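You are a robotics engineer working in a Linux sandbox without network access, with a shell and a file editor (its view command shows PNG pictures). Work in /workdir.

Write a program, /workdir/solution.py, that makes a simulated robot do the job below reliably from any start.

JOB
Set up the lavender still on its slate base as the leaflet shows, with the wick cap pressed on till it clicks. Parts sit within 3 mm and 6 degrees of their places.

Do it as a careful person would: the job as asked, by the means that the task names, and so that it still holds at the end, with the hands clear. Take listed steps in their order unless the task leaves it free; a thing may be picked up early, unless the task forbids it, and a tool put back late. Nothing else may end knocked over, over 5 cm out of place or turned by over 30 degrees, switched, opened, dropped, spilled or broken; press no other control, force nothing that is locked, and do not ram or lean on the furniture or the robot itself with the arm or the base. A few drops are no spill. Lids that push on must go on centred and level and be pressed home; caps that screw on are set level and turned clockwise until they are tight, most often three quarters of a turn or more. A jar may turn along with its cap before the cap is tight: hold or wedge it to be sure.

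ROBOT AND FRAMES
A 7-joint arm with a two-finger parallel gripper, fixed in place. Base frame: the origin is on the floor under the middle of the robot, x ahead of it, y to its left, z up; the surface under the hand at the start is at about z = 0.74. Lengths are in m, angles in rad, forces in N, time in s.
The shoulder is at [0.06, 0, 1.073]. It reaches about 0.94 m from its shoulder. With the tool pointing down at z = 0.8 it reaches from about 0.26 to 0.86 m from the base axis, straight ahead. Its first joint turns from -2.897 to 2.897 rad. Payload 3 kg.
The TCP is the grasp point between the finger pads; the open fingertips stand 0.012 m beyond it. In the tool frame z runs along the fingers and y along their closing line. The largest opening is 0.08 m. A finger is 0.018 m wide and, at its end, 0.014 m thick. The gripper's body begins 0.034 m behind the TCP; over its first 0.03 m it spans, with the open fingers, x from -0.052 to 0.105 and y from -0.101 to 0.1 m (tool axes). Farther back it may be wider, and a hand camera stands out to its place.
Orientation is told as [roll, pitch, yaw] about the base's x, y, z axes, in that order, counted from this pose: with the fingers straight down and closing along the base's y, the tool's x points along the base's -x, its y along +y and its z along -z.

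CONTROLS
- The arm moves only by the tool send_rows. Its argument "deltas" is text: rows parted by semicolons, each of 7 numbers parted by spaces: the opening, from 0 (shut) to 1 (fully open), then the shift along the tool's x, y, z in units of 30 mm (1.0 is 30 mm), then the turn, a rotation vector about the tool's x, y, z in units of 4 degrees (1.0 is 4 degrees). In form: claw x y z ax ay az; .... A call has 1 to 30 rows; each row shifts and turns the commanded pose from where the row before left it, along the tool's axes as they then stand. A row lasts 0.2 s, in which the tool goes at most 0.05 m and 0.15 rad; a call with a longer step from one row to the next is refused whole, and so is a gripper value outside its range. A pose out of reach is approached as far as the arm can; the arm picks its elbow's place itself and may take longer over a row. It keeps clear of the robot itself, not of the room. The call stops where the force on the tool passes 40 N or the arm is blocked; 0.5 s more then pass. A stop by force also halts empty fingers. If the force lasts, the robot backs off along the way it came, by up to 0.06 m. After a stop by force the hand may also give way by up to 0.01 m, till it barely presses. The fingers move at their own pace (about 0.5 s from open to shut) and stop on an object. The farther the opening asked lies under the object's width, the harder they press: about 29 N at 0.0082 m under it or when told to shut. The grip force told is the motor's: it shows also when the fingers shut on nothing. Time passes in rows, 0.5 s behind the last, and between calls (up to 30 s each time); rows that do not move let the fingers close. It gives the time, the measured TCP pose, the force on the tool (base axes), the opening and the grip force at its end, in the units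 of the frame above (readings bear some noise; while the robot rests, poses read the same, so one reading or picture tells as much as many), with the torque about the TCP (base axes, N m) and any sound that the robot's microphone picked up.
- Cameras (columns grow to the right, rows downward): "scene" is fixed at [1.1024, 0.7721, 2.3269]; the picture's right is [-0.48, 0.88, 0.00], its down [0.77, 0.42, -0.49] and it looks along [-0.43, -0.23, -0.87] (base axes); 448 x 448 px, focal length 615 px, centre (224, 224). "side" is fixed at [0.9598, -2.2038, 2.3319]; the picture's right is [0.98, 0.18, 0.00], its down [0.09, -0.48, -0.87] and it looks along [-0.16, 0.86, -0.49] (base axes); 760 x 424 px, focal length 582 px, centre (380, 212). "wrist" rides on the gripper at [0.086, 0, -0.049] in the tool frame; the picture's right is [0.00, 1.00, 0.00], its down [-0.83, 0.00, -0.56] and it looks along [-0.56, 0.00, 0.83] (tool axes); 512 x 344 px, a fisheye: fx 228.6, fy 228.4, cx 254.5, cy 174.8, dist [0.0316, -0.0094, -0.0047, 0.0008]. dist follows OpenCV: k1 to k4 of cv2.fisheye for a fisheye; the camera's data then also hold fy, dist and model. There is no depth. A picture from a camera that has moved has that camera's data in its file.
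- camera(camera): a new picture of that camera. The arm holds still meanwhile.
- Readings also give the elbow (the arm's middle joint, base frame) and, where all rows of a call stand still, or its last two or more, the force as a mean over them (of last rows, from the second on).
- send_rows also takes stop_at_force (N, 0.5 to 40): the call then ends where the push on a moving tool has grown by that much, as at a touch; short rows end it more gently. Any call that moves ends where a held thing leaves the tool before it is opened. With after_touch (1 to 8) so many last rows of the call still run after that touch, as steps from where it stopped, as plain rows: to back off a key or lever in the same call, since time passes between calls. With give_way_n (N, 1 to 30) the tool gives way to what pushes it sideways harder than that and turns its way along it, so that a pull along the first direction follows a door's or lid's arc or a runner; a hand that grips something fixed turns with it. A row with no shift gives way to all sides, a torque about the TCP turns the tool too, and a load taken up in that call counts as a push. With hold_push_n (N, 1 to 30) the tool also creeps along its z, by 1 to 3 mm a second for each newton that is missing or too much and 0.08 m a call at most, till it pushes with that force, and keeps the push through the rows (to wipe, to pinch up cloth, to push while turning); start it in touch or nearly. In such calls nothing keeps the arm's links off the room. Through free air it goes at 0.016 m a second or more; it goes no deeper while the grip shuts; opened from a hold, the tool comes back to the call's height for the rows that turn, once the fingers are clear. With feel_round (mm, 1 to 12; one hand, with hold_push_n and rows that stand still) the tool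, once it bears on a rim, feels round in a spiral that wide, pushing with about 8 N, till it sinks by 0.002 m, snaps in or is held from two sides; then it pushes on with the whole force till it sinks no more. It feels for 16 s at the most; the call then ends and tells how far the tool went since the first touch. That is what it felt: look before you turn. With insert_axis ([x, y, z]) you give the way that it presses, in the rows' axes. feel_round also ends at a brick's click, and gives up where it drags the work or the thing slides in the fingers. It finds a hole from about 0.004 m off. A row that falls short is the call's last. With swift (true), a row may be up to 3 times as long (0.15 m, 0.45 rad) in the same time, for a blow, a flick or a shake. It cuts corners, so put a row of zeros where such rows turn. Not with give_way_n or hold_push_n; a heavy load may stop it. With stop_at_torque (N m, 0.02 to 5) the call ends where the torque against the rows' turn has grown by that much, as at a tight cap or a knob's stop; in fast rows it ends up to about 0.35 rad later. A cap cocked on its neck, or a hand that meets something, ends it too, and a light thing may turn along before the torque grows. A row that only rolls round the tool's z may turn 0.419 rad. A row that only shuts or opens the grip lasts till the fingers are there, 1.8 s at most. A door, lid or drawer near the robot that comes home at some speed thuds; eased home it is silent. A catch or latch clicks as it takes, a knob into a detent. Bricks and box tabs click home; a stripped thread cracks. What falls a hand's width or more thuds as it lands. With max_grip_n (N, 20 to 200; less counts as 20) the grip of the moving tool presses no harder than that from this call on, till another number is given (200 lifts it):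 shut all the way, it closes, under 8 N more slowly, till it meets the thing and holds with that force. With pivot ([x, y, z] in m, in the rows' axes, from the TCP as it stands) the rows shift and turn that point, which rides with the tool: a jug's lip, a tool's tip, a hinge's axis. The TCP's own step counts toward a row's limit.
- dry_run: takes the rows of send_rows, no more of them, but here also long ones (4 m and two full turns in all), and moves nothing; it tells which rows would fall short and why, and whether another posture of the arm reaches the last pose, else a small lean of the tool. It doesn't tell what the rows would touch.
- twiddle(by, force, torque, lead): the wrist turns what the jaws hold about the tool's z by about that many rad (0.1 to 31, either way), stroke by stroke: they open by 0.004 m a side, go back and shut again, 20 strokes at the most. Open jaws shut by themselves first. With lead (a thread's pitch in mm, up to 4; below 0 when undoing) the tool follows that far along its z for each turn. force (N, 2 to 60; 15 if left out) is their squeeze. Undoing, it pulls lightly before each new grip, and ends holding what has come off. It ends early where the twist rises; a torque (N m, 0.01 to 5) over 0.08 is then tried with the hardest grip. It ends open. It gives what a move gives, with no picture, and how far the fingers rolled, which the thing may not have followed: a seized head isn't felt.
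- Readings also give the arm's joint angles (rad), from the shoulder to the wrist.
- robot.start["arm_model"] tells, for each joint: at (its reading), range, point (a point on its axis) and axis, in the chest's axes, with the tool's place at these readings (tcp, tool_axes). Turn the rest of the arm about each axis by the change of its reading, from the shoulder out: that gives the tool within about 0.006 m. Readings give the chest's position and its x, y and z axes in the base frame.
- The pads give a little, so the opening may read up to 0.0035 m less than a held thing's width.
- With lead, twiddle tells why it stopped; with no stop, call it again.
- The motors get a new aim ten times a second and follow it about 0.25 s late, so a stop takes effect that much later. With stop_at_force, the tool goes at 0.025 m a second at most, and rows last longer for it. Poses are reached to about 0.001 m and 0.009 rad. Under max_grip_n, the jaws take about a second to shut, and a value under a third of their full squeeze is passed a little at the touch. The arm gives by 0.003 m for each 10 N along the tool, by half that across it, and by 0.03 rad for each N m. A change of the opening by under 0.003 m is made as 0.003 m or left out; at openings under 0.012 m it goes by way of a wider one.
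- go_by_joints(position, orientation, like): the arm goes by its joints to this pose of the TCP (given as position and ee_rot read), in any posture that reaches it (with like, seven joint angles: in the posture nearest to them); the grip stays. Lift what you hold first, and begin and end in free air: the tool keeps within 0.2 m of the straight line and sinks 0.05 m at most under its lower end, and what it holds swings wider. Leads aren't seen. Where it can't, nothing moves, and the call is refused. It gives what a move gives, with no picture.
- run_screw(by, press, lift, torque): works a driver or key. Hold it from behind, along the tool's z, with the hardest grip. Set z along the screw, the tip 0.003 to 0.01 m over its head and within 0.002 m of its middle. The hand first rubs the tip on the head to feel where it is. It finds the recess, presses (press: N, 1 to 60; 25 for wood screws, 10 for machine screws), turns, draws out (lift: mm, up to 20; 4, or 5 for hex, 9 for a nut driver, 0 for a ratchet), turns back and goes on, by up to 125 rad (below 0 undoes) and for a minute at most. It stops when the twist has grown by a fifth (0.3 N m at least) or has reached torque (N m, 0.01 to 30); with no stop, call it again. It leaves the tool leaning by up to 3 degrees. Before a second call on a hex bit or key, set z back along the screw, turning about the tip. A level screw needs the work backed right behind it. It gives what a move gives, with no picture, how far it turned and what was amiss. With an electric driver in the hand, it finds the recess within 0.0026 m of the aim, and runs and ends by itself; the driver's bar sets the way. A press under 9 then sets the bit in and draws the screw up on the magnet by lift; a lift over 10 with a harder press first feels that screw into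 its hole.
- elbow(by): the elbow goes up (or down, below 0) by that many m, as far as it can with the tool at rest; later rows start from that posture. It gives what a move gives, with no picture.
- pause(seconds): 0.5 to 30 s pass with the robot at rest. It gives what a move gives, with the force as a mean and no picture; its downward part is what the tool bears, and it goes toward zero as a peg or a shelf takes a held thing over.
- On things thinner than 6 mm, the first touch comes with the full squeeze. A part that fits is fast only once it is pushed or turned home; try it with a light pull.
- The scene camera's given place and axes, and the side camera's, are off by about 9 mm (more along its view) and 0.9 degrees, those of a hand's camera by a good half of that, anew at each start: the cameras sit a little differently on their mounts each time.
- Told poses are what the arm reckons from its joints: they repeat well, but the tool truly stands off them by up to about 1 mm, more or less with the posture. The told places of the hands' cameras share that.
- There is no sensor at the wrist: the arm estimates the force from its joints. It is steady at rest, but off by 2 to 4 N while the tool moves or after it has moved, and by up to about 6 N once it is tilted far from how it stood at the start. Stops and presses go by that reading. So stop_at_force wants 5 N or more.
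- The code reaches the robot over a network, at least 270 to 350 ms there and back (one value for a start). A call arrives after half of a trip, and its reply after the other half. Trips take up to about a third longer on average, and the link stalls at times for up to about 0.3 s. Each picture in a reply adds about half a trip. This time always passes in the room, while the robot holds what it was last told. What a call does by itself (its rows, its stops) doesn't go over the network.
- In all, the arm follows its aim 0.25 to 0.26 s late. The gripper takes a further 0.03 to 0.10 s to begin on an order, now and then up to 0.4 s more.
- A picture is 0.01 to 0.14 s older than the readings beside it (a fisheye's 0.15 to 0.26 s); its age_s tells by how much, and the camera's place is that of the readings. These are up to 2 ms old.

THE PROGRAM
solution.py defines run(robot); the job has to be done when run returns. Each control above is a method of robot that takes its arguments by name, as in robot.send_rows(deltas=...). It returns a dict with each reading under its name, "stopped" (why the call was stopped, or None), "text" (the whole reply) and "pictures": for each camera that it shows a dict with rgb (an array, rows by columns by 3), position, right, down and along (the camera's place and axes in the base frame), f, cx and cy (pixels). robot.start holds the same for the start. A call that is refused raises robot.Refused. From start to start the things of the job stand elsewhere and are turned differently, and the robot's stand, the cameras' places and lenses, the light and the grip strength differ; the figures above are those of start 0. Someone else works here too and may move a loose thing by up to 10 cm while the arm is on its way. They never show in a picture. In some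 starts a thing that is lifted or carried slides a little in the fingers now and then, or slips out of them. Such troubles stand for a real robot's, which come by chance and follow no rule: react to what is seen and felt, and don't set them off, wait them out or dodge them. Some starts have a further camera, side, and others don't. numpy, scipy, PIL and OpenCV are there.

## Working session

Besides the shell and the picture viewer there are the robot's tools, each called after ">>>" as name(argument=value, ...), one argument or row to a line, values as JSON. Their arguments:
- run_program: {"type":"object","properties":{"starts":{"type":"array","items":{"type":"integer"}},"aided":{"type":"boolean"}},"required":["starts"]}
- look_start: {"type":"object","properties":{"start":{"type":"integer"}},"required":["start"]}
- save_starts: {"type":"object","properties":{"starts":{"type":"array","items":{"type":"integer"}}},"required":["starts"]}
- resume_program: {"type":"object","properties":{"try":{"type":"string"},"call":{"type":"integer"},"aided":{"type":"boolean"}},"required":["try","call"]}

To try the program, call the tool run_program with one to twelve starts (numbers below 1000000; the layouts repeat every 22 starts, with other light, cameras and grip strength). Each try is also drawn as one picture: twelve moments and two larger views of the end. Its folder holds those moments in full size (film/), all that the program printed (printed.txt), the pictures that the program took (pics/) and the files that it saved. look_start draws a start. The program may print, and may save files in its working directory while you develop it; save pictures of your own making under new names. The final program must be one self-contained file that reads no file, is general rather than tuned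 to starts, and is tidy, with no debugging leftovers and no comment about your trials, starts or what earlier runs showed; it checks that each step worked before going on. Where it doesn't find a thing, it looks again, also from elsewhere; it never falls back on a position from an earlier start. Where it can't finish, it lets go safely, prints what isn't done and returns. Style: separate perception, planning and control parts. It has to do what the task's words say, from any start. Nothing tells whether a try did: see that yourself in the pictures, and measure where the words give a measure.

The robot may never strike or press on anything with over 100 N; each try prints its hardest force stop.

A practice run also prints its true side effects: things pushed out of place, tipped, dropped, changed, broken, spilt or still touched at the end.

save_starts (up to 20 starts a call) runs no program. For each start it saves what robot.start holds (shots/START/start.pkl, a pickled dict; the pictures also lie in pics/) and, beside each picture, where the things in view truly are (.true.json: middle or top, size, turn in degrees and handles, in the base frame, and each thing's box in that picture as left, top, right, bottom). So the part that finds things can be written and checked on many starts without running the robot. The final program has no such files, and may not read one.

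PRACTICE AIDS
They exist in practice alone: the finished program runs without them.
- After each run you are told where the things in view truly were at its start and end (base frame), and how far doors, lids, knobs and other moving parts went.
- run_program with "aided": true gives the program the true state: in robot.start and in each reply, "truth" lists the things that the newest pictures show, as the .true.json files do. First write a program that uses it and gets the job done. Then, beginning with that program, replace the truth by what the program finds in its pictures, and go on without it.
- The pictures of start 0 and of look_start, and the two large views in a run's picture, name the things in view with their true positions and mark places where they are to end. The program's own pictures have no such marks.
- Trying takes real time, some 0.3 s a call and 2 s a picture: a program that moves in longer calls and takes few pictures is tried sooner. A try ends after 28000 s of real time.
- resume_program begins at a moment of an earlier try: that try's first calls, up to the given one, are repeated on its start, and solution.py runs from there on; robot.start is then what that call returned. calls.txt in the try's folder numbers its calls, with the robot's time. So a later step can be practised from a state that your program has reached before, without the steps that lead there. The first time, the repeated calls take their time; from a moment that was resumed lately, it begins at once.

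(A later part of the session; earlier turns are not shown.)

```bash
cd /workdir/dev/src; cat c1_see.py c2_cal.py
```

```text
# ======================================================================================
# Perception
# ======================================================================================

class View:
    """A picture of the hand camera, with the tool's pose and the opening at that time."""

    def __init__(self, picture, tool, opening, mount):
        self.tool, self.opening = tool, opening
        self.camera = tool @ mount
        self.focal = np.array([picture["f"], picture.get("fy", picture["f"])])
        self.centre = np.array([picture["cx"], picture["cy"]])
        self.distortion = np.r_[picture["dist"][::-1], 1]
        self.rgb = cv2.GaussianBlur(np.asarray(picture["rgb"], np.float32), (0, 0), 0.6)
        self.size = np.array(self.rgb.shape[1::-1])
        dx, dy = (cv2.Sobel(self.rgb, -1, *order, scale=1 / 8) for order in ((1, 0), (0, 1)))
        tensor = np.stack([dx * dx - dy * dy, 2 * dx * dy], -1).sum(2)
        power = (dx * dx + dy * dy).sum(2)
        self.grain = max(np.sqrt(np.percentile(power[40:240, 100:400], 20)), 1.0)
        self.ridges = tensor / (power[..., None] + (4 * self.grain) ** 2)

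    @property
    def eye(self):
        return self.camera[:3, 3]

    def project(self, points, camera=None):
        local = apply(inverse(self.camera if camera is None else camera), points)
        off_axis = np.maximum(np.hypot(local[..., 0], local[..., 1]), 1e-9)
        angle = np.minimum(np.arctan2(off_axis, local[..., 2]), 1.6)
        scale = angle * np.polyval(self.distortion, angle ** 2) / off_axis
        return self.centre + self.focal * local[..., :2] * scale[..., None]

    def shows(self, pixels):
        """Which pixels lie in the picture, inside the lens's circle and off the palm."""
        inside = np.all((pixels > 3) & (pixels < self.size - [4, PALM_ROWS]), -1)
        return inside & (np.linalg.norm(pixels - self.centre, axis=-1) < LENS_CIRCLE)

    def sees(self, points, bodies):
        """Which points neither these bodies nor the fingers hide."""
        seen = self.shows(self.project(points))
        for body in [*bodies, *fingers(self.tool, self.opening)]:
            seen[seen] = ~body.blocks(points[seen], unit(self.eye - points[seen]))
        return seen


def sample(image, pixels, smooth=cv2.INTER_LINEAR):
    """The image's values at an array of (column, row) places."""
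    places = pixels.reshape(-1, 2).astype(np.float32)
    count = len(places)
    places = np.resize(places, (count // 4096 + 1, min(4096, count + 1), 2))
    values = cv2.remap(image, places, None, smooth, borderMode=cv2.BORDER_REPLICATE)
    channels = image.shape[2:]
    return values.reshape(-1, *channels)[:count].reshape(*pixels.shape[:-1], *channels)


class Outline:
    """The edges of a body that a view should show, in the body's own frame."""

    def __init__(self, view, body, others=(), cell=1.5):
        self.view = view
        eye = apply(inverse(body.frame), view.eye)
        points, across = body.shape.edges(eye)
        placed = apply(body.frame, points)
        seen = np.flatnonzero(view.sees(placed, [body, *others]))
        seen = seen[thinned(view.project(placed[seen]), cell)]
        self.points, self.across = points[seen], across[seen]
        self.pixels = view.project(placed[seen])
        self.normals = unit(view.project(apply(body.frame, self.points + 1e-4 * self.across))
                            - self.pixels)
        rays = unit(self.points - eye)
        covered = [body.shape.blocks(self.points + side * 1.3 * MM * self.across - 0.2 * rays, rays)
                   for side in (1, -1)]
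        self.outer = covered[0] != covered[1]
        self.weights = np.where(self.outer, 1.0, 0.5)

    def agreement(self, pixels):
        """How well the picture's edges run along the outline, were it at these pixels."""
        x, y = self.normals.T
        ridges = sample(self.view.ridges, pixels)
        return (ridges[..., 0] * (x * x - y * y) + ridges[..., 1] * 2 * x * y) @ self.weights

    def measure(self, frame, reach):
        """For each point: how far (px) the picture's nearest edge lies from it, and how
        clear that edge is (0 to 1)."""
        pixels = self.view.project(apply(frame, self.points))
        offsets = np.arange(-reach - 0.75, reach + 1, 0.5)
        colours = sample(self.view.rgb, pixels[:, None] + offsets[:, None] * self.normals[:, None],
                         cv2.INTER_CUBIC)
        slope = np.linalg.norm(np.diff(colours, axis=1), axis=2) / 0.5
        before, middle, after = slope[:, :-2], slope[:, 1:-1], slope[:, 2:]
        places = offsets[1:-2] + 0.25
        peaks = middle * ((middle >= before) & (middle > after))
        best = np.argmax(np.sqrt(peaks) * np.exp(-(places / reach) ** 2), 1)
        before, peak, after = (array[np.arange(len(best)), best] for array in (before, peaks, after))
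        fine = 0.25 * (after - before) / np.maximum(2 * peak - before - after, 1e-6)
        clarity = peak ** 2 / (peak ** 2 + (4 * self.view.grain) ** 2)
        return places[best] + np.clip(fine, -0.25, 0.25), clarity


def nudged(body, change):
    """The body's frame after a shift and a turn (base axes) about its middle."""
    middle = apply(body.frame, body.shape.middle)
    return pose(middle + change[:3], change[3:]) @ shifted(body.frame, -middle)


def pixel_rates(outline, body):
    """How the outline's pixels move with each of the six changes of `nudged`."""
    here = outline.view.project(apply(body.frame, outline.points))
    return np.stack([outline.view.project(apply(nudged(body, change), outline.points)) - here
                     for change in 1e-4 * np.eye(6)], -1) / 1e-4


def search(body, views, shifts, others=()):
    """The one of these shifts at which the pictures' edges agree best with the body."""
    score, weight = np.zeros(len(shifts)), 1e-6
    for view in views:
        outline = Outline(view, body, others, cell=3)
        if len(outline.points):
            points = apply(body.frame, outline.points)
            score += outline.agreement(view.project(points + shifts[:, None]))
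            weight += outline.weights.sum()
    best = score.argmax()
    return Body(body.shape, shifted(body.frame, shifts[best])), score[best] / weight


def refine(body, views, leeway, others=(), reaches=(3, 2, 1.5, 1.5)):
    """Moves the body, within the leeway of the six changes, onto the pictures' edges.
    Gives it back with the share of its outer edges that the pictures show."""
    start, change, leeway = body, np.zeros(6), np.asarray(leeway, float)
    for round_, reach in enumerate(reaches):
        if round_ % 2 == 0:
            outlines = [Outline(view, body, others) for view in views]
            outlines = [outline for outline in outlines if len(outline.points)]
            if not outlines:
                return start, 0.0
        rates = np.concatenate([np.einsum("pi,pik->pk", o.normals, pixel_rates(o, body))
                                for o in outlines]) * leeway
        misses, clarity = map(np.concatenate, zip(*(o.measure(body.frame, reach) for o in outlines)))
        trust = clarity * np.concatenate([o.weights for o in outlines])
        step = np.zeros(6)
        for _ in range(6):
            weights = trust / (1 + ((misses - rates @ step) / (0.3 * reach)) ** 2) ** 2 / 4
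            step = np.linalg.solve((rates.T * weights) @ rates + np.eye(6),
                                   (rates.T * weights) @ misses - change)
        change += step
        body = Body(body.shape, nudged(start, change * leeway))
    outer = np.concatenate([o.outer for o in outlines])
    shown = clarity * (np.abs(misses - rates @ step) < 0.9)
    return body, shown[outer].sum() / max(outer.sum(), 20)


def calibrate(views, slate):
    """Fits the camera's mount to the slate's holes as these views show them. Gives the
    mount, the slate, and how far (px) the views still disagree."""
    holes = (HOLES + [0, 0, 18.3]) * MM
    sightings = []
    for view in views:
        guess, _ = search(slate, [view], shifts_within(12 * MM, MM, rise=6 * MM))
        fitted, shown = refine(guess, [view], [5 * MM] * 3 + [0.02] * 3, reaches=(4, 3, 2, 1.5, 1.5))
        points = apply(fitted.frame, holes)
        seen = view.sees(points, []) & (shown > 0.4)
        sightings.append((view, holes[seen], view.project(points[seen])))

    def misses(unknown):
        mount = CAMERA_MOUNT @ pose(unknown[:3], unknown[3:6])
        frame = upright(unknown[6:9], unknown[9])
        return np.concatenate([(view.project(apply(frame, points), view.tool @ mount) - pixels).ravel()
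                               for view, points, pixels in sightings] + [unknown[:6] * 20])

    start = np.r_[np.zeros(6), slate.frame[:3, 3], yaw_of(slate.frame)]
    fit = least_squares(misses, start, x_scale=MM, loss="soft_l1", f_scale=0.5)
    spread = fit.fun.std() if len(fit.fun) > 40 else np.inf
    return (CAMERA_MOUNT @ pose(fit.x[:3], fit.x[3:6]),
            Body(SLATE, upright(fit.x[6:9], fit.x[9])), spread)


def shifts_within(reach, step, rise=0.0):
    marks = np.arange(-reach, reach + step / 2, step)
    shifts = grid(marks, marks, np.linspace(-rise, rise, 1 + 2 * int(np.ceil(rise / step / 2)))).reshape(-1, 3)
    return shifts[np.linalg.norm(shifts[:, :2], axis=1) < reach + step / 2]
```

```bash
cd /workdir/dev/src; cat c3_find.py c4_scene.py
```

```text
# Brightness, red over green and green over blue (logarithms, counted from the table top's)
# of each colour: their usual values and their spreads.
COLOURS = {
    "copper": ((-1.2, 0.78, 0.42), (0.8, 0.28, 0.28)),
    "brass": ((-1.1, 0.28, 0.82), (0.6, 0.14, 0.28)),
    "purple": ((-0.8, 0.22, -0.92), (0.5, 0.14, 0.22)),
    "black": ((-2.3, 0.07, -0.03), (0.6, 0.16, 0.22)),
    "grey": ((-0.4, -0.11, -0.22), (0.7, 0.07, 0.09)),
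    "wood": ((-0.8, 0.18, 0.21), (0.45, 0.07, 0.09)),
    "table": ((-0.1, 0.00, 0.00), (0.45, 0.035, 0.04)),
}


def tint(rgb):
    """The cubic term undoes the camera's flattening of highlights."""
    red, green, blue = np.moveaxis(np.log(np.maximum(rgb, 0) + 8) + 0.55 * (rgb / 255) ** 3, -1, 0)
    return np.stack([green, red - green, green - blue], -1)


def table_tint(views):
    """The tint of the table top, as the commonest one in the middle of the pictures."""
    tints = np.concatenate([tint(view.rgb[60:230:4, 150:360:4]).reshape(-1, 3) for view in views])
    tints = tints[tints[:, 0] > np.percentile(tints[:, 0], 40)]
    middle = np.median(tints, 0)
    for width in (0.2, 0.1, 0.06, 0.06):
        middle = np.median(tints[np.linalg.norm((tints - middle)[:, 1:], axis=1) < width], 0)
    return middle


def colour_odds(view, table):
    """For each colour, an image of how likely each pixel is to show it."""
    tints = tint(view.rgb) - table
    odds = {name: np.exp(-0.5 * (((tints - usual) / spread) ** 2).sum(-1)) / np.prod(spread)
            for name, (usual, spread) in COLOURS.items()}
    total = sum(odds.values()) + 0.1
    return {name: (value / total).astype(np.float32) for name, value in odds.items()}


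def colour_share(body, views, others=()):
    """How far the body has its own colours in the pictures, and the table round it not."""
    shape, inside, outside = body.shape, [np.zeros(1)], [np.zeros(1)]
    points, colours = apply(body.frame, shape.points[shape.sparse]), shape.colours[shape.sparse]
    normals = shape.normals[shape.sparse] @ body.frame[:3, :3].T
    round_it = apply(body.frame, shape.hull * [1, 1, 0] + 8 * MM * unit(shape.hull * [1, 1, 0]))
    for view in views:
        seen = np.sum(normals * unit(view.eye - points), 1) > 0.4
        seen[seen] = view.sees(points[seen], [body, *others])
        for colour in set(colours[seen]):
            inside.append(sample(view.odds[colour], view.project(points[seen & (colours == colour)])))
        outside.append(sample(view.odds[shape.solids[0].colour],
                              view.project(round_it[view.sees(round_it, [body])])))
    return np.concatenate(inside).mean() * (1 - np.concatenate(outside).mean())


class ColourVolume:
    """The space over a stretch of the table, with the colours that the views agree on."""

    CELL, LAYER, LAYERS = 4 * MM, 8 * MM, 16

    def __init__(self, views, low, high, level):
        self.level = level
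        cells = grid(level + self.LAYER * (np.arange(self.LAYERS) + 0.5),
                     *map(np.arange, low, high, [self.CELL] * 2))[..., [1, 2, 0]]
        self.places = cells[0, ..., :2]
        self.views, self.colours, self.matches = views, {}, {}
        self.pixels = [view.project(cells).astype(np.float32) for view in views]
        self.seen = [view.shows(pixels) & (pixels[..., 1] < FINGER_ROW)
                     for view, pixels in zip(views, self.pixels)]

    def colour(self, name):
        if name not in self.colours:
            votes = sum(sample(view.odds[name], pixels) * seen
                        for view, pixels, seen in zip(self.views, self.pixels, self.seen))
            self.colours[name] = (votes / (sum(self.seen) + 0.3)).astype(np.float32) ** 2
        return self.colours[name]

    def match(self, shape, frame):
        """Over the stretch: how well the shape's colours fill it and end at its skin."""
        inside, outside = shape.probes()
        score = np.zeros(self.places.shape[:2], np.float32)
        for (points, colours), weight in ((inside, 1.0), (outside, -0.8)):
            for point, colour in zip(apply(frame, points), colours):
                layer = self.colour(colour)[np.clip(int(point[2] / self.LAYER), 0, self.LAYERS - 1)]
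                shift = np.c_[np.eye(2), -np.rint(point[1::-1] / self.CELL)]
                score += weight / len(points) * cv2.warpAffine(layer, shift, layer.shape[::-1],
                                                               flags=cv2.INTER_NEAREST)
        return score

    def candidates(self, shape, count, taken, yaws=None):
        """The likeliest places of the shape that none of the taken bodies covers."""
        foot = FOOT_HEIGHTS.get(shape, 0.0)
        if shape not in self.matches:
            if yaws is None:
                yaws = np.arange(0, shape.period + 1e-6, 8 * MM / shape.radius)
            scores = np.array([self.match(shape, upright(foot * UP, yaw)) for yaw in yaws])
            self.matches[shape] = scores.max(0), yaws[scores.argmax(0)]
        score, best_yaw = self.matches[shape]
        near_table = ndimage.uniform_filter(self.colour("table")[0], 60) > 0.1
        peaks = (score == ndimage.maximum_filter(score, 7)) & (score > 0.01) & near_table
        order = np.argsort(-score[peaks])
        bodies = (Body(shape, upright((*place, self.level + foot), yaw))
                  for place, yaw in zip(self.places[peaks][order], best_yaw[peaks][order]))
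        return list(itertools.islice((body for body in bodies if stands_free(body, taken)), count))


def stands_free(body, others):
    """Whether the body is within the arm's reach and has its bit of table to itself."""
    if not 0.2 < np.linalg.norm(body.frame[:2, 3]) < 1.05:
        return False
    inner = apply(body.frame, 0.6 * body.shape.hull)
    return not any(other.covers(inner).any() for other in others)


def nearest_views(views, body, count):
    """The views that show the body largest."""
    middle = apply(body.frame, body.shape.middle)
    showing = [view for view in views if view.sees(middle[None], [])[0]]
    return sorted(showing, key=lambda view: np.linalg.norm(view.eye - middle))[:count]


def settle(body, views, reach, others=(), turn=None):
    """Fits a body that stands upright within `reach` and `turn` of where it is thought to
    be. Gives it back with the fit's quality (0 to 1)."""
    shape = body.shape
    turn = min(shape.period / 2, 1.5 * reach / shape.radius if turn is None else turn)
    turns = np.linspace(-turn, turn, 1 + 2 * int(turn * shape.radius / (2.5 * MM)))
    shifts = shifts_within(reach, max(reach / 8, MM))
    body, _ = max((search(Body(shape, body.frame @ upright((0, 0, 0), angle)), views, shifts, others)
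                   for angle in turns), key=lambda found: found[1])
    body, shown = refine(body, views, [5 * MM, 5 * MM, 0, 0, 0, 0.1 * bool(shape.period)], others)
    return body, shown * np.sqrt(colour_share(body, views, others))


def marks_shown(slate, views):
    """How much brighter the white marks round the slate's holes are than the holes."""
    circle = heading(np.linspace(0, 2 * np.pi, 8, endpoint=False))
    marks = (HOLES[:, None] + 18 * UP + np.array([6, 13])[:, None, None, None] * circle) * MM
    inner, outer = np.mean([sample(view.rgb, view.project(apply(slate.frame, marks))).mean((1, 2, 3))
                            for view in views], 0)
    return inner - outer


def find_slate(volume, views):
    fits = [settle(body, nearest_views(views, body, 2), 16 * MM)
            for body in volume.candidates(SLATE, 3, [])]
    slate, quality = max(fits, key=lambda fit: fit[1], default=(None, 0))
    if quality < 0.25:
        return None
    ways = [Body(SLATE, slate.frame @ upright((0, 0, 0), turn)) for turn in (0, np.pi)]
    return max(ways, key=lambda way: marks_shown(way, nearest_views(views, way, 3)))


def find_leaflet(volume, views, taken):
    """The leaflet leans at the back of the table, facing the robot."""
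    facing = np.arange(-1.5, 0, 0.04)
    fits = [(body, 0) for body in volume.candidates(LEAFLET, 6, taken, facing)]
    for _ in range(2):
        fits = [settle(body, nearest_views(views, body, 3), 40 * MM, taken, turn=0.12)
                for body, _ in fits]
    leaflet, quality = max(fits, key=lambda fit: fit[1], default=(None, 0))
    return leaflet if quality > 0.3 else None


def find_parts(volume, views, wanted, taken):
    """Finds things of the wanted shapes, the surest first, each on a spot of its own."""
    wanted, found, fits = list(wanted), [], {}
    while wanted:
        options = []
        for shape in set(wanted):
            for body in volume.candidates(shape, 3 if shape.period else 12, taken + found):
                key = shape, *body.frame[:2, 3]
                if key not in fits:
                    fits[key] = settle(body, nearest_views(views, body, 3), 8 * MM, taken + found)
                options.append(fits[key])
        options = [fit for fit in options if fit[1] > 0.4 and stands_free(fit[0], taken + found)]
        if not options:
            break
        body, quality = max(options, key=lambda fit: fit[1])
        body.quality = quality  # DEV
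        found.append(body)
        wanted.remove(body.shape)
    return found



def rack_of(legs):
    """The rack that a full set of legs stands in, in two rows of three."""
    places = np.array([leg.frame[:2, 3] for leg in legs])
    along = np.linalg.svd(places - places.mean(0))[2][0]
    level = legs[0].frame[2, 3] - FOOT_HEIGHTS[LEG]
    return Body(RACK, upright((*places.mean(0), level), np.arctan2(along[1], along[0])))


def in_tool_frame(view):
    local = copy.copy(view)
    local.tool, local.camera = np.eye(4), inverse(view.tool) @ view.camera
    return local


def fit_load(load, view):
    """Where the view shows the load in the fingers, in which it may have slid or swung."""
    views, leeway = [in_tool_frame(view)], [MM, 0.3 * MM, MM, 0.01, 0.02, 0.01]
    shifts = shifts_within(12 * MM, MM)[:, [0, 2, 1]]
    guess, _ = max((search(Body(load.shape, pose(rotvec=(0, swing, 0)) @ load.frame), views, shifts)
                    for swing in np.radians(range(-12, 13, 3))), key=lambda found: found[1])
    (kept, kept_shown), (moved, moved_shown) = (refine(body, views, leeway) for body in (load, guess))
    dev_note("load", held=load.frame, kept=kept.frame - load.frame + np.eye(4), kept_shown=kept_shown, moved=moved.frame @ inverse(load.frame), moved_shown=moved_shown)  # DEV
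    seen = moved if moved_shown > kept_shown + 0.1 else kept
    return seen if gap(seen.frame, load.frame) > 1.5 * MM else load


class Scene:
    """What is known of the things on the table. Placed parts count from the slate."""

    def __init__(self):
        self.slate, self.fixtures, self.loose, self.placed = None, [], [], {}

    @property
    def level(self):
        return self.slate.frame[2, 3] if self.slate else TABLE_LEVEL

    def built(self):
        return [Body(part.shape, self.slate.frame @ part.frame) for part in self.placed.values()]

    def bodies(self, without=None):
        known = [self.slate, *self.fixtures, *self.loose, *self.built()]
        return [body for body in known if body not in (None, without)]

    def near(self, frame, without=None):
        """The bodies that may hide something at this pose from a camera above it."""
        return [body for body in self.bodies(without)
                if level_gap(body.frame, frame) < body.shape.radius + 0.15]
```

```bash
cd /workdir/dev/src; cat d1_plan.py d2_parts.py
```

```text
# ======================================================================================
# Planning
# ======================================================================================

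DOWN = np.diag([-1.0, 1.0, -1.0, 1.0])


class Arm:
    """The arm's kinematics, with the elbow kept up."""

    def __init__(self, start):
        model = start["arm_model"]
        chest = np.array(start["chest position"])
        self.rest, self.limits = np.array(model["at"]), np.array(model["range"])
        self.points, self.axes = np.array(model["point"]) + chest, unit(np.array(model["axis"]))
        self.tool = pose(np.array(model["tcp"]) + chest,
                         Rotation.from_matrix(np.array(model["tool_axes"]).T).as_rotvec())
        self.shoulder = self.points[0] * [1, 1, 0]

    def forward(self, angles):
        """For rows of joint angles: the tool's pose, and each joint's point and axis."""
        frames = np.tile(np.eye(4), (len(angles), 1, 1))
        points, axes = [], []
        for point, axis, change in zip(self.points, self.axes, (angles - self.rest).T):
            points.append(frames[:, :3, :3] @ point + frames[:, :3, 3])
            axes.append(frames[:, :3, :3] @ axis)
            turn = np.tile(np.eye(4), (len(angles), 1, 1))
            turn[:, :3, :3] = Rotation.from_rotvec(change[:, None] * axis).as_matrix()
            turn[:, :3, 3] = point - turn[:, :3, :3] @ point
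            frames = frames @ turn
        return frames @ self.tool, np.stack(points, 1), np.stack(axes, 1)

    def solve(self, tools):
        """For each pose of the tool: how awkward it is (infinite: out of reach), and each
        joint's point and axis."""
        tools = np.array(tools)
        polar = np.array([self.polar(tool) for tool in tools])
        angles = np.tile([0, 0.4, 0, 1.9, 0, 0.9, 0.0], (len(tools), 1))
        angles[:, 0], angles[:, 6] = polar[:, 0], -polar[:, 3]
        for _ in range(20):
            reached, points, axes = self.forward(angles)
            turns = Rotation.from_matrix(tools[:, :3, :3] @ reached[:, :3, :3].swapaxes(1, 2))
            errors = np.c_[tools[:, :3, 3] - reached[:, :3, 3], 0.3 * turns.as_rotvec()]
            rates = np.concatenate([np.cross(axes, reached[:, None, :3, 3] - points), 0.3 * axes], 2)
            rates[:, 2] = 0
            steps = np.linalg.solve(rates @ rates.swapaxes(1, 2) + 2e-4 * np.eye(7),
                                    rates @ errors[..., None])[..., 0]
            angles += steps / np.maximum(np.abs(steps).max(1, keepdims=True) / 0.3, 1)
        low, high = self.limits.T + [[0.3], [-0.3]]
        low[3], low[5] = 0.62, 0.22
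        slack = np.minimum(angles - low, high - angles) * [1, 1, 1, 0.8, 1, 1.5, 1]
        awkward = (np.maximum(1 - slack / 0.4, 0) ** 2).sum(1)
        feasible = (slack.min(1) > 0) & (np.linalg.norm(errors, axis=1) < MM)
        return np.where(feasible, awkward, np.inf), np.concatenate([points, axes], 2)

    def polar(self, tool):
        """A pose as azimuth and distance from the shoulder, height, twist of the wrist and
        two angles of lean. Between two poses the wrist can follow these straight."""
        x, y, height = tool[:3, 3] - self.shoulder
        azimuth, yaw = np.arctan2(y, x), yaw_of(tool @ DOWN)
        middle = -self.limits[6].mean()
        lean = rotvec_of(upright((0, 0, 0), -yaw) @ tool @ DOWN)
        return np.array([azimuth, np.hypot(x, y), height, middle + wrapped(yaw - azimuth - middle),
                         *lean[:2]])

    def tool_at(self, azimuth, distance, height, twist=0.0, roll=0.0, pitch=0.0):
        position = self.shoulder + distance * heading(azimuth) + height * UP
        return upright(position, azimuth + twist) @ pose(rotvec=(roll, pitch, 0)) @ DOWN


class Planner:
    """Finds grasps and routes that keep the hand, the arm and the load off the bodies."""

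    FAR = 30 * MM

    def __init__(self, arm, level, bodies):
        self.arm, self.level = arm, level
        clouds = [body.cloud() for body in bodies] + [np.zeros((1, 3))]
        self.obstacles = cKDTree(np.concatenate(clouds))

    def clearance(self, points, within=FAR):
        nearest = self.obstacles.query(points, distance_upper_bound=within)[0].min()
        return min(nearest, points[:, 2].min() - self.level, within)

    def arm_clearance(self, tool, joints):
        """The forearm and the wrist count as chains of balls; they bulge to the left."""
        points, axes = joints[:, :3], joints[:, 3:]
        wrist, left = points[5], axes[5]
        waist = wrist - 0.2 * axes[4]
        chains = [(points[3], waist, 62 * MM), (waist + 0.03 * left, wrist + 0.08 * left, 45 * MM),
                  (wrist - 0.01 * left, wrist + 0.07 * left, 50 * MM), (wrist, points[6], 52 * MM),
                  (points[6] - 0.03 * axes[6], apply(tool, (0, 0, -0.14)), 46 * MM)]
        return min(self.clearance(steps_between(first, second, 20 * MM), radius + self.FAR) - radius
                   for first, second, radius in chains)

    def stance_costs(self, tools, opening, hover):
        """What it costs to come down to each of these poses from `hover` above it."""
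        awkward, joints = self.arm.solve(tools)
        costs = np.maximum(awkward, self.arm.solve([raised(tool, hover) for tool in tools])[0])
        tips = finger_cloud(opening)
        for index in np.flatnonzero(np.isfinite(costs)):
            tool = tools[index]
            gaps = np.array([self.clearance(apply(tool, tips), 10 * MM),
                             self.clearance(apply(tool, PALM.cloud)),
                             self.arm_clearance(tool, joints[index])])
            least, ample = np.array([[2.4, 5, 5], [8, 20, 30]]) * MM
            tightness = np.maximum((ample - gaps) / (ample - least), 0)
            costs[index] += np.inf if tightness.max() > 1 else (tightness ** 2) @ [0.7, 1.5, 1.0]
        return costs

    def grasp(self, body, target, grips):
        """The best way to take the body and set it at the target. None if there is none."""
        period = body.shape.period or np.radians(12)
        turns = [upright((0, 0, 0), angle) for angle in np.arange(0, 2 * np.pi - 1e-6, period)]
        best, least = None, np.inf
        for grip in sorted(grips, key=lambda grip: grip.cost):
            if grip.cost >= least:
                break
            takes, sets = ([frame @ turn @ grip.tool for turn in turns] for frame in (body.frame, target))
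            costs = self.stance_costs(takes, grip.opening, LOOK_HEIGHT)[:, None] + grip.cost
            if costs.min() >= least:
                continue
            costs = costs + self.stance_costs(sets, grip.release, LOOK_HEIGHT)
            twists = [np.array([self.arm.polar(tool)[3] for tool in tools]) for tools in (takes, sets)]
            costs += 0.05 * np.abs(twists[0][:, None] - twists[1]) + 0.02 * np.abs(twists[1])
            take, set_ = np.unravel_index(costs.argmin(), costs.shape)
            if costs.min() < least:
                least = costs.min()
                best = Grasp(body, grip, turns[take], turns[set_], least)
        return best

    def route(self, start, goal, opening, load=None):
        """Poses from start to goal: up, across and down, as low as is safe. `load` is a
        body in the tool's frame. None if there is no such route."""
        points = [PALM.cloud, finger_cloud(opening)] + ([load.cloud()] if load else [])
        points = np.concatenate(points)
        points = points[thinned(points, 7 * MM)]
        first, last = self.arm.polar(start), self.arm.polar(goal)
        heights = max(first[2], last[2]) + np.arange(0, 0.33, 0.03)
        options = sorted(itertools.product(heights, (0, 0.04, 0.08, 0.14, 0.22)), key=sum)
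        for height, drawn_in in [(0, 0), *options]:
            corners = np.array([first, first, last, last])
            corners[1:3, 2] = np.maximum(corners[1:3, 2], height)
            corners[1:3, 1] = np.minimum(corners[1:3, 1], corners[:, 1].max() - drawn_in)
            path = self.paced(corners)
            if self.is_clear(path, points):
                return path
        return None

    def paced(self, corners):
        """The poses along these polar corners, a row's step apart, slow at the ends."""
        scales = np.array([corners[:, 1].max(), 1, 1, 0.36, 0.36, 0.36])
        reach = np.r_[0, np.cumsum(np.linalg.norm(np.diff(corners, axis=0) * scales, axis=1) + 1e-9)]
        marks = [0.0]
        while marks[-1] < reach[-1]:
            marks.append(marks[-1] + min(36 * MM, 10 * MM + 0.6 * marks[-1],
                                         5 * MM + 0.4 * (reach[-1] - marks[-1])))
        marks = np.array(marks[1:]) * reach[-1] / marks[-1]
        return [self.arm.tool_at(*place) for place in
                np.stack([np.interp(marks, reach, column) for column in corners.T], 1)]

    def is_clear(self, path, points):
        for tool in path:
            needed = min(25 * MM, 4 * MM + 0.3 * min(gap(tool, path[0]), gap(tool, path[-1])))
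            if self.clearance(apply(tool, points), needed) < needed:
                return False
        awkward, joints = self.arm.solve(path)
        return (np.isfinite(awkward[2:-2]).all()
                and all(self.arm_clearance(*both) > 5 * MM for both in zip(path, joints)))


def finger_cloud(opening):
    return np.concatenate([finger.cloud() for finger in fingers(np.eye(4), opening)])


LOOK_HEIGHT = 60 * MM


@dataclass
class Grip:
    """The tool's pose in a part's frame, with the part's width there."""

    tool: np.ndarray
    width: float
    cost: float = 0.0

    @property
    def opening(self):
        return self.width + 14 * MM

    @property
    def release(self):
        return self.width + 10 * MM


@dataclass
class Grasp:
    """A grip on a body, with the turns of the body and of its target that suit the grip."""

    body: Body
    grip: Grip
    body_turn: np.ndarray
    target_turn: np.ndarray
    cost: float

    def tool(self, body):
        return body.frame @ self.body_turn @ self.grip.tool


def grips(at, width, yaws=(0,), pitches=(0, 8, 16, 24, 32, 40), cost=0.0):
    """Grips at a point (mm), from above or leaning about the closing line. A leaning hand
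    takes hold higher, so that the fingertips reach no lower."""
    found = []
    for yaw, pitch in itertools.product(np.radians(yaws), {*pitches, *(-p for p in pitches)}):
        pitch = np.radians(pitch)
        dip = 12 * (np.cos(pitch) - 1) + 10 * abs(np.sin(pitch))
        tool = upright((np.array(at) + dip * UP) * MM, yaw) @ pose(rotvec=(0, pitch, 0)) @ DOWN
        found.append(Grip(tool, width * MM, cost + 7 * abs(pitch)))
    return found


def wall_grips(radius, height, width, angles):
    return [grip for angle in angles
            for grip in grips(radius * heading(np.radians(angle)) + height * UP, width,
                              (angle + 90, angle - 90), cost=abs(angle - angles[0]) / 60)]


def pipe_grips():
    """Grips on the slanting stretch of the pipe, rolled round it and leaning along it."""
    along = unit(np.array([145, 0, -55.0]))
    found = []
    for offset, width in ((0, 18), (-10, 18), (10, 18), (-36, 10), (-46, 10), (38, 10), (56, 10)):
        at = (np.array([-5, 0, 84.4]) + offset * along) * MM
        for roll, pitch, yaw in itertools.product(np.radians(range(-56, 57, 8)),
                                                  np.radians(range(-56, 57, 8)), (0, np.pi)):
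            tool = pose(at, roll * along) @ pose(rotvec=(0, pitch, 0)) @ upright((0, 0, 0), yaw) @ DOWN
            found.append(Grip(tool, width * MM, abs(offset) / 50 + 4 * np.hypot(1.5 * roll, pitch)))
    return found


@dataclass
class Step:
    """One part of the still: its place in the slate's frame, how deep it sinks in there,
    and the earlier steps whose parts it rests on."""

    name: str
    shape: Shape
    place: np.ndarray
    depth: float
    grips: list
    supports: tuple = ()
    drop: float = 0.0
    clicks: bool = False


def leaflet_steps():
    def step(name, shape, spot, height, depth, ways, *supports, **others):
        return Step(name, shape, pose((spot + height * UP) * MM), depth * MM, ways, supports, **others)

    legs = [f"leg {number}" for number in range(1, 7)]
    ring_grips = wall_grips(47.2, 15.5, 7, (30, 10, 50))
    coil_grips = [grip for yaw in range(-165, 181, 15)
                  for grip in grips((0, 0, 77), 19, (yaw,), cost=max(0, 1.2 - abs(yaw) / 75))]
    return [
        step("burner", BURNER, FLAME, 18, 4, grips((0, 0, 20), 40)),
        step("beaker", BEAKER, DROP, 18, 4, grips((0, 0, 32), 40)),
        step("wick cap", CAP, FLAME, 40, 7, grips((0, 0, 15.5), 26), "burner", clicks=True),
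        *(step(leg, LEG, hole, 7, 11, grips((0, 0, 57), 14)) for leg, hole in zip(legs, HOLES)),
        step("flame ring", RING, FLAME, 68, 11, ring_grips, *legs[:3]),
        step("drop ring", RING, DROP, 68, 11, ring_grips, *legs[3:]),
        step("boiler", BOILER, FLAME, 74, 8, grips((0, 0, 73.5), 56), "flame ring"),
        step("bucket", BUCKET, DROP, 74, 8, wall_grips(48.9, 62, 4, (0,)), "drop ring"),
        step("column", COLUMN, FLAME, 139, 9, grips((0, 0, 42), 56), "boiler"),
        step("coil", COIL, DROP, 86, 58, coil_grips, "bucket"),
        step("cartridge", CARTRIDGE, FLAME, 153, 38, grips((0, 0, 26), 44), "column", drop=26 * MM),
        step("head", HEAD, FLAME, 182, 9, grips((0, 0, 60), 19), "column"),
        step("pipe", PIPE, 0 * UP, 158, 14, pipe_grips(), "head", "coil"),
    ]
```

```bash
cd /workdir/dev/src; cat e1_hand.py f1_job.py g_dev.py
```

```text
# ======================================================================================
# Control
# ======================================================================================

class Trouble(Exception):
    """Something didn't go as planned."""


def straight(start, goal, step, turn=0.1):
    """Poses on the straight way from start to goal, at most `step` and `turn` apart."""
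    rotvec = rotvec_of(inverse(start) @ goal)
    count = int(max(gap(start, goal) / step, np.linalg.norm(rotvec) / turn)) + 1
    return [shifted(start @ pose(rotvec=share * rotvec), share * (goal - start)[:3, 3])
            for share in np.arange(1, count + 1) / count]


class Hand:
    """Moves the tool and the fingers. Each move counts from the measured pose, so that a
    series of short moves works off what friction leaves over."""

    ROW_SHIFT, ROW_TURN, ROWS, SPAN = 30 * MM, np.radians(4), 30, 80 * MM

    def __init__(self, robot):
        self.robot, self.reading = robot, robot.start
        self.asked = self.width

    @property
    def tool(self):
        turn = Rotation.from_euler("xyz", self.reading["ee_rot"]).as_rotvec()
        return pose(self.reading["position"], turn) @ DOWN

    @property
    def width(self):
        return self.reading["gripper_width"]

    def send(self, steps, openings=None, **options):
        """Sends steps in the tool's own axes. Tells whether they all ran."""
        rows = [[min(opening / self.SPAN, 1), *step[:3, 3] / self.ROW_SHIFT,
                 *rotvec_of(step) / self.ROW_TURN]
                for step, opening in zip(steps, openings or itertools.repeat(self.asked))]
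        for first in range(0, len(rows), self.ROWS):
            text = "; ".join(" ".join(f"{value:.5f}" for value in row)
                             for row in rows[first:first + self.ROWS])
            self.reading = self.robot.send_rows(deltas=text, **options)
            dev_call(self, rows, options)  # DEV
            if self.reading["stopped"]:
                return False
        return True

    def follow(self, path, rests=0, **options):
        poses = [self.tool]
        for goal in path:
            poses += straight(poses[-1], goal, 45 * MM, 0.14)
        steps = [inverse(here) @ there for here, there in zip(poses, poses[1:])]
        return self.send(steps + rests * [np.eye(4)], **options)

    def travel(self, path):
        if not self.follow(path, rests=2) or gap(self.tool, path[-1]) > 8 * MM:
            raise Trouble("the arm didn't get to where it was sent")

    def rise(self, height):
        """Straight up, slowly at first."""
        start, clear = self.tool, raised(self.tool, min(height, 18 * MM))
        self.follow(straight(start, clear, 5 * MM) + straight(clear, raised(start, height), 15 * MM), 2)

    def approach(self, goal, heights, force=8):
        """Comes down on the goal by way of these heights above it. Tells whether it got
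        there without a touch."""
        return all(self.follow([raised(goal, height)], stop_at_force=force) for height in heights)

    def sink(self, depth, force):
        """Straight down by this depth at most. Tells whether it touched something."""
        return not self.follow(straight(self.tool, raised(self.tool, -depth), 3 * MM),
                               stop_at_force=force)

    def press(self, force, rows, **options):
        """Pushes straight down with this force for so many rows."""
        self.send(rows * [np.eye(4)], hold_push_n=force,
                  insert_axis=(-UP @ self.tool[:3, :3]).tolist(), **options)

    def heard(self, *sounds):
        return any(sound in str(self.reading.get("heard")) for sound in sounds)

    def set_fingers(self, *openings):
        self.send(len(openings) * [np.eye(4)], openings)
        self.asked = openings[-1]

    def grasp(self, width):
        """Shuts, gently at first, on a thing of this width."""
        self.set_fingers(width + 6 * MM, width + 2 * MM, 0, 0)

    def holds(self, width):
        return max(width - 6 * MM, 0.8 * MM) < self.width < width + 3 * MM


class Camera:
    """Takes views with the hand camera."""

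    def __init__(self, robot, hand):
        self.robot, self.hand = robot, hand
        self.mount, self.table, self.offsets = CAMERA_MOUNT, None, []

    def look(self, tag=""):
        """The camera's told pose is finer than the tool's, but stands off it by a fixed shift."""
        reply = self.robot.camera(camera="wrist")
        picture = reply["pictures"]["wrist"]
        axes = Rotation.from_matrix(np.array([picture[key] for key in ("right", "down", "along")]).T)
        tool = pose(picture["position"], axes.as_rotvec()) @ inverse(CAMERA_MOUNT)
        self.offsets.append((self.hand.tool - tool)[:3, 3])
        view = View(picture, shifted(tool, np.median(self.offsets, 0)), self.hand.width, self.mount)
        if self.table is not None:
            view.odds = colour_odds(view, self.table)
        dev_picture(self, view, reply, tag)  # DEV
        return view

    def learn_colours(self, views):
        self.table = table_tint(views)
        for view in views:
            view.odds = colour_odds(view, self.table)

    def remount(self, mount, views):
        self.mount = mount
        for view in views:
            view.camera = view.tool @ mount


# ======================================================================================
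# The job
# ======================================================================================

SURVEY_HEIGHT = 1.04
SURVEY_STOPS = [(azimuth, 0.40) for azimuth in (0, 24, 48, 72, 96)] + [
    (azimuth, 0.62) for azimuth in (92, 70, 48, 26, 4)]
# Over the slate: drawn in by, height, twist, pitch.
CALIBRATION_STOPS = [(0.03, 0.16, -1.4, 0), (0, 0.16, 0, 0.35), (0.05, 0.16, 0, -0.15),
                     (0, 0.16, 1.5, 0), (0, 0.16, 3.0, 0), (0, 0.18, 3.0, -0.3)]
SLATE_LEEWAY = [2 * MM, 2 * MM, 0, 0, 0, 0.005]


class Job:
    def __init__(self, robot):
        self.hand, self.arm, self.scene = Hand(robot), Arm(robot.start), Scene()
        self.camera = Camera(robot, self.hand)
        self.steps = leaflet_steps()

    def planner(self, without=None):
        return Planner(self.arm, self.scene.level, self.scene.bodies(without))

    def go(self, goal, load=None):
        path = self.planner().route(self.hand.tool, goal, self.hand.width, load)
        if path is None:
            raise Trouble("no clear route")
        self.hand.travel(path)

    # ---- Finding things --------------------------------------------------------------

    def survey(self):
        self.hand.set_fingers(Hand.SPAN)
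        views = []
        for azimuth, distance in SURVEY_STOPS:
            self.go(self.arm.tool_at(np.radians(azimuth), distance, SURVEY_HEIGHT))
            views.append(self.camera.look("survey"))
        self.camera.learn_colours(views)
        return views

    def volume(self, views):
        return ColourVolume(views, (-0.2, -0.2), (1.0, 1.0), self.scene.level)

    def explore(self):
        scene = self.scene
        for _ in range(4):
            scene.slate, scene.fixtures = None, []
            views = self.survey()
            volume = self.volume(views)
            scene.slate = find_slate(volume, views)
            if scene.slate is None:
                continue
            scene.fixtures = list(filter(None, [find_leaflet(volume, views, [scene.slate])]))
            azimuth, distance = self.arm.polar(scene.slate.frame)[:2]
            close = []
            for drawn_in, height, twist, pitch in CALIBRATION_STOPS:
                self.go(self.arm.tool_at(azimuth, min(distance, 0.66) - drawn_in,
                                         scene.level + height, twist, 0, pitch))
                close.append(self.camera.look("cal"))
            mount, slate, spread = calibrate(close, scene.slate)
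            dev_note("cal", spread=spread, mount=mount, slate=slate.frame)  # DEV
            if spread < 0.35:
                break
        else:
            raise Trouble("the slate wasn't found")
        scene.slate = slate
        self.camera.remount(mount, views)
        self.take_stock(views)

    def take_stock(self, views):
        """Finds the slate and the loose parts: where they were, or else anywhere."""
        scene, volume = self.scene, self.volume(views)

        def still_there(body):
            return settle(body, nearest_views(views, body, 3), 4 * MM, scene.bodies(body))[1] > 0.35

        if not still_there(scene.slate):
            scene.slate = find_slate(volume, views) or scene.slate
        scene.loose = list(filter(still_there, scene.loose))
        wanted = [step.shape for step in self.steps if step.name not in scene.placed]
        for body in scene.loose:
            wanted.remove(body.shape)
        wanted = [PIPE_IN_STAND if shape is PIPE else shape for shape in wanted]
        gone = [RACK] * (wanted.count(LEG) == len(HOLES)) + [STAND] * (PIPE_IN_STAND in wanted)
        scene.fixtures = [body for body in scene.fixtures if body.shape not in (LEAFLET, *gone)]
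        scene.fixtures += filter(None, [find_leaflet(volume, views, [scene.slate])])
        for body in find_parts(volume, views, wanted, [body for body in scene.bodies() if body.shape is not RACK]):
            if body.shape is PIPE_IN_STAND:
                scene.fixtures.append(Body(STAND, body.frame))
                body = Body(PIPE, body.frame)
            scene.loose.append(body)
        if RACK in gone:
            scene.fixtures.append(rack_of([body for body in scene.loose if body.shape is LEG]))
        dev_scene(self)  # DEV

    # ---- Taking a part ---------------------------------------------------------------

    def plan_grasp(self, step):
        target = raised(self.scene.slate.frame @ step.place, step.drop)
        grasps = [self.planner(body).grasp(body, target, step.grips)
                  for body in self.scene.loose if body.shape is step.shape]
        if not any(grasps):
            raise Trouble(f"no way to take the {step.name}")
        return min(filter(None, grasps), key=lambda grasp: grasp.cost)

    def line_up(self, step):
        """Brings the hand over the part and finds it there exactly."""
        scene, turn = self.scene, np.pi if step.shape is COIL else 0.1
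        for _ in range(5):
            grasp = self.plan_grasp(step)
            expected = grasp.tool(grasp.body)
            self.hand.set_fingers(grasp.grip.opening)
            self.go(raised(expected, LOOK_HEIGHT))
            view = self.camera.look("look " + step.name)
            body, quality = settle(grasp.body, [view], 6 * MM, scene.near(expected, grasp.body), turn)
            dev_note("look", step=step.name, frame=body.frame, was=grasp.body.frame, quality=quality)  # DEV
            if quality < 0.3:
                raise Trouble(f"the {step.name} isn't there")
            scene.loose[scene.loose.index(grasp.body)] = body
            change = inverse(expected) @ grasp.tool(body)
            if np.linalg.norm(rotvec_of(change)) < 0.1:
                return grasp, body
            turn = 0.1
        raise Trouble(f"the {step.name} can't be made out")

    def take(self, step):
        """Gives the grasp, and the part's pose in the tool's frame."""
        hand, scene = self.hand, self.scene
        grasp, body = self.line_up(step)
        goal = grasp.tool(body)
        hand.follow(straight(hand.tool, raised(goal, 40 * MM), 10 * MM))
        if not hand.approach(goal, np.array([22, 8, 0]) * MM):
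            raise Trouble(f"the hand met something over the {step.name}")
        hand.grasp(grasp.grip.width)
        if not hand.holds(grasp.grip.width):
            raise Trouble(f"the fingers missed the {step.name}")
        scene.loose.remove(body)
        view = self.camera.look("shut " + step.name)
        held = inverse(view.tool) @ body.frame @ grasp.body_turn
        dev_note("shut", step=step.name, held=held, grip=grasp.grip.tool)  # DEV
        held[1, 3] = inverse(grasp.grip.tool)[1, 3]
        hand.rise(LOOK_HEIGHT)
        return grasp, Body(step.shape, held)

    # ---- Setting it in its place -----------------------------------------------------

    def set_down(self, step, grasp, load):
        hand, scene = self.hand, self.scene
        place = step.place @ grasp.target_turn
        self.go(raised(scene.slate.frame @ place @ inverse(load.frame), step.depth + 30 * MM), load)
        view = self.camera.look("hover " + step.name)
        if not hand.holds(grasp.grip.width):
            raise Trouble(f"the {step.name} slipped out")
        fit_load(load, view)
        carried = Body(step.shape, view.tool @ load.frame)
        slate, shown = refine(scene.slate, [view], SLATE_LEEWAY, [carried, *scene.built()])
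        dev_note("hover", step=step.name, slate=slate.frame, was=scene.slate.frame, shown=shown, held=load.frame, place=place)  # DEV
        if shown < 0.5:
            raise Trouble("the slate isn't where it was")
        goal = slate.frame @ place @ inverse(load.frame)
        free = hand.approach(goal, step.depth + np.array([16, 8, 2.5]) * MM)
        dev_note("entry", step=step.name, free=free, miss=(hand.tool @ load.frame - slate.frame @ place)[:3, 3])  # DEV

        def proud():
            return (hand.tool - goal)[2, 3] - step.drop

        touched = hand.sink(proud() + (0 if step.drop else 6 * MM), 6)
        dev_note("sunk", step=step.name, touched=touched, proud=proud())  # DEV
        if step.clicks:
            for force in (12, 18, 24, 29, 29):
                hand.press(force, 4)
                dev_note("pressed", step=step.name, proud=proud(), text=hand.reading["text"])  # DEV
                if hand.heard("snap", "click"):
                    break
        elif proud() > 1.5 * MM:
            hand.press(10, 4)
            dev_note("pushed", step=step.name, proud=proud(), text=hand.reading["text"])  # DEV
            if proud() > 1.5 * MM:
                self.camera.look("stuck " + step.name)  # DEV
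                hand.press(10, 5, feel_round=3)
                dev_note("felt", step=step.name, proud=proud(), text=hand.reading["text"])  # DEV
        hand.set_fingers(grasp.grip.release)
        hand.rise(LOOK_HEIGHT)
        view = self.camera.look("done " + step.name)
        scene.placed[step.name] = Body(step.shape, place)
        slate, shown = refine(scene.slate, [view], SLATE_LEEWAY, scene.built())
        part, shown = refine(Body(step.shape, slate.frame @ place), [view],
                             [2 * MM, 2 * MM, 0.3 * MM, 0.005, 0.005, 0.05], scene.built()[:-1])
        dev_note("done", step=step.name, off=inverse(slate.frame @ step.place) @ part.frame @ inverse(grasp.target_turn), shown=shown, slate=slate.frame, place=place)  # DEV

    def do(self, step):
        for _ in range(3):
            try:
                return self.set_down(step, *self.take(step))
            except Trouble as trouble:
                print(f"{step.name}: {trouble}")
                dev_note("trouble", step=step.name, what=str(trouble))  # DEV
                self.camera.look("trouble")  # DEV
                if self.hand.asked == 0 and self.hand.width > MM:
                    raise
                self.hand.rise(LOOK_HEIGHT)
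                self.take_stock(self.survey())
        raise Trouble(f"the {step.name} isn't in its place")

    def run(self):
        self.explore()
        for step in self.steps:
            self.do(step)


def run(robot):
    job = Job(robot)
    try:
        job.run()
    except (Trouble, robot.Refused) as trouble:
        print("Not done:", trouble)
    finally:  # DEV
        dev_save()  # DEV
import pickle as _pickle  # DEV
DEV_LOG, DEV_LINES = [], []  # DEV
def _fmt(v):  # DEV
    if isinstance(v, np.ndarray) and v.shape == (4, 4): return f"{np.round(v[:3, 3] * 1000, 1).tolist()}/{np.round(np.degrees(rotvec_of(v)), 1).tolist()}"  # DEV
    if isinstance(v, np.ndarray): return str(np.round(v * 1000, 1).tolist())  # DEV
    if isinstance(v, float): return f"{v:.4g}"  # DEV
    if isinstance(v, str) and "\n" in v: return " | ".join(l for l in v.split("\n") if not l.startswith(("clock", "position", "ee_rot", "wrist_t", "gripper_", "joint", "elbow", "chest", "contact_f")))  # DEV
    return str(v)  # DEV
def dev_call(hand, rows, options):  # DEV
    r = hand.reading  # DEV
    DEV_LOG.append(dict(kind="call", rows=np.array(rows), options=options, reading={k: v for k, v in r.items() if k != "pictures"}))  # DEV
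    DEV_LINES.append(f"   c{sum(e['kind'] in ('call', 'pic') for e in DEV_LOG)} t{r['clock']} n{len(rows)} {options or ''} p{r['position']} F{r['contact_force']} w{r['gripper_width']} g{r['gripper_force']} {_fmt(r['text'])}")  # DEV
def dev_picture(camera, view, reply, tag):  # DEV
    DEV_LOG.append(dict(kind="pic", tag=tag, picture=reply["pictures"]["wrist"], tool=view.tool, opening=view.opening, truth=reply.get("truth"), mount=camera.mount))  # DEV
    DEV_LINES.append(f"   pic {sum(e['kind'] == 'pic' for e in DEV_LOG) - 1} {tag}")  # DEV
def dev_note(kind, **what):  # DEV
    DEV_LOG.append(dict(kind=kind, **what))  # DEV
    DEV_LINES.append(kind + " " + " ".join(f"{k}={_fmt(v)}" for k, v in what.items()))  # DEV
def dev_scene(job):  # DEV
    names = {v: k for k, v in globals().items() if isinstance(v, Shape)}  # DEV
    DEV_LOG.append(dict(kind="scene", bodies=[(names[b.shape], b.frame) for b in job.scene.bodies()]))  # DEV
    DEV_LINES.append("scene " + " ".join(f"{names[b.shape]}{np.round(b.frame[:2, 3], 3).tolist()}" for b in job.scene.bodies()))  # DEV
def dev_save():  # DEV
    _pickle.dump(DEV_LOG, open("log.pkl", "wb"))  # DEV
    open("log.txt", "w").write("\n".join(DEV_LINES) + "\n")  # DEV
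```

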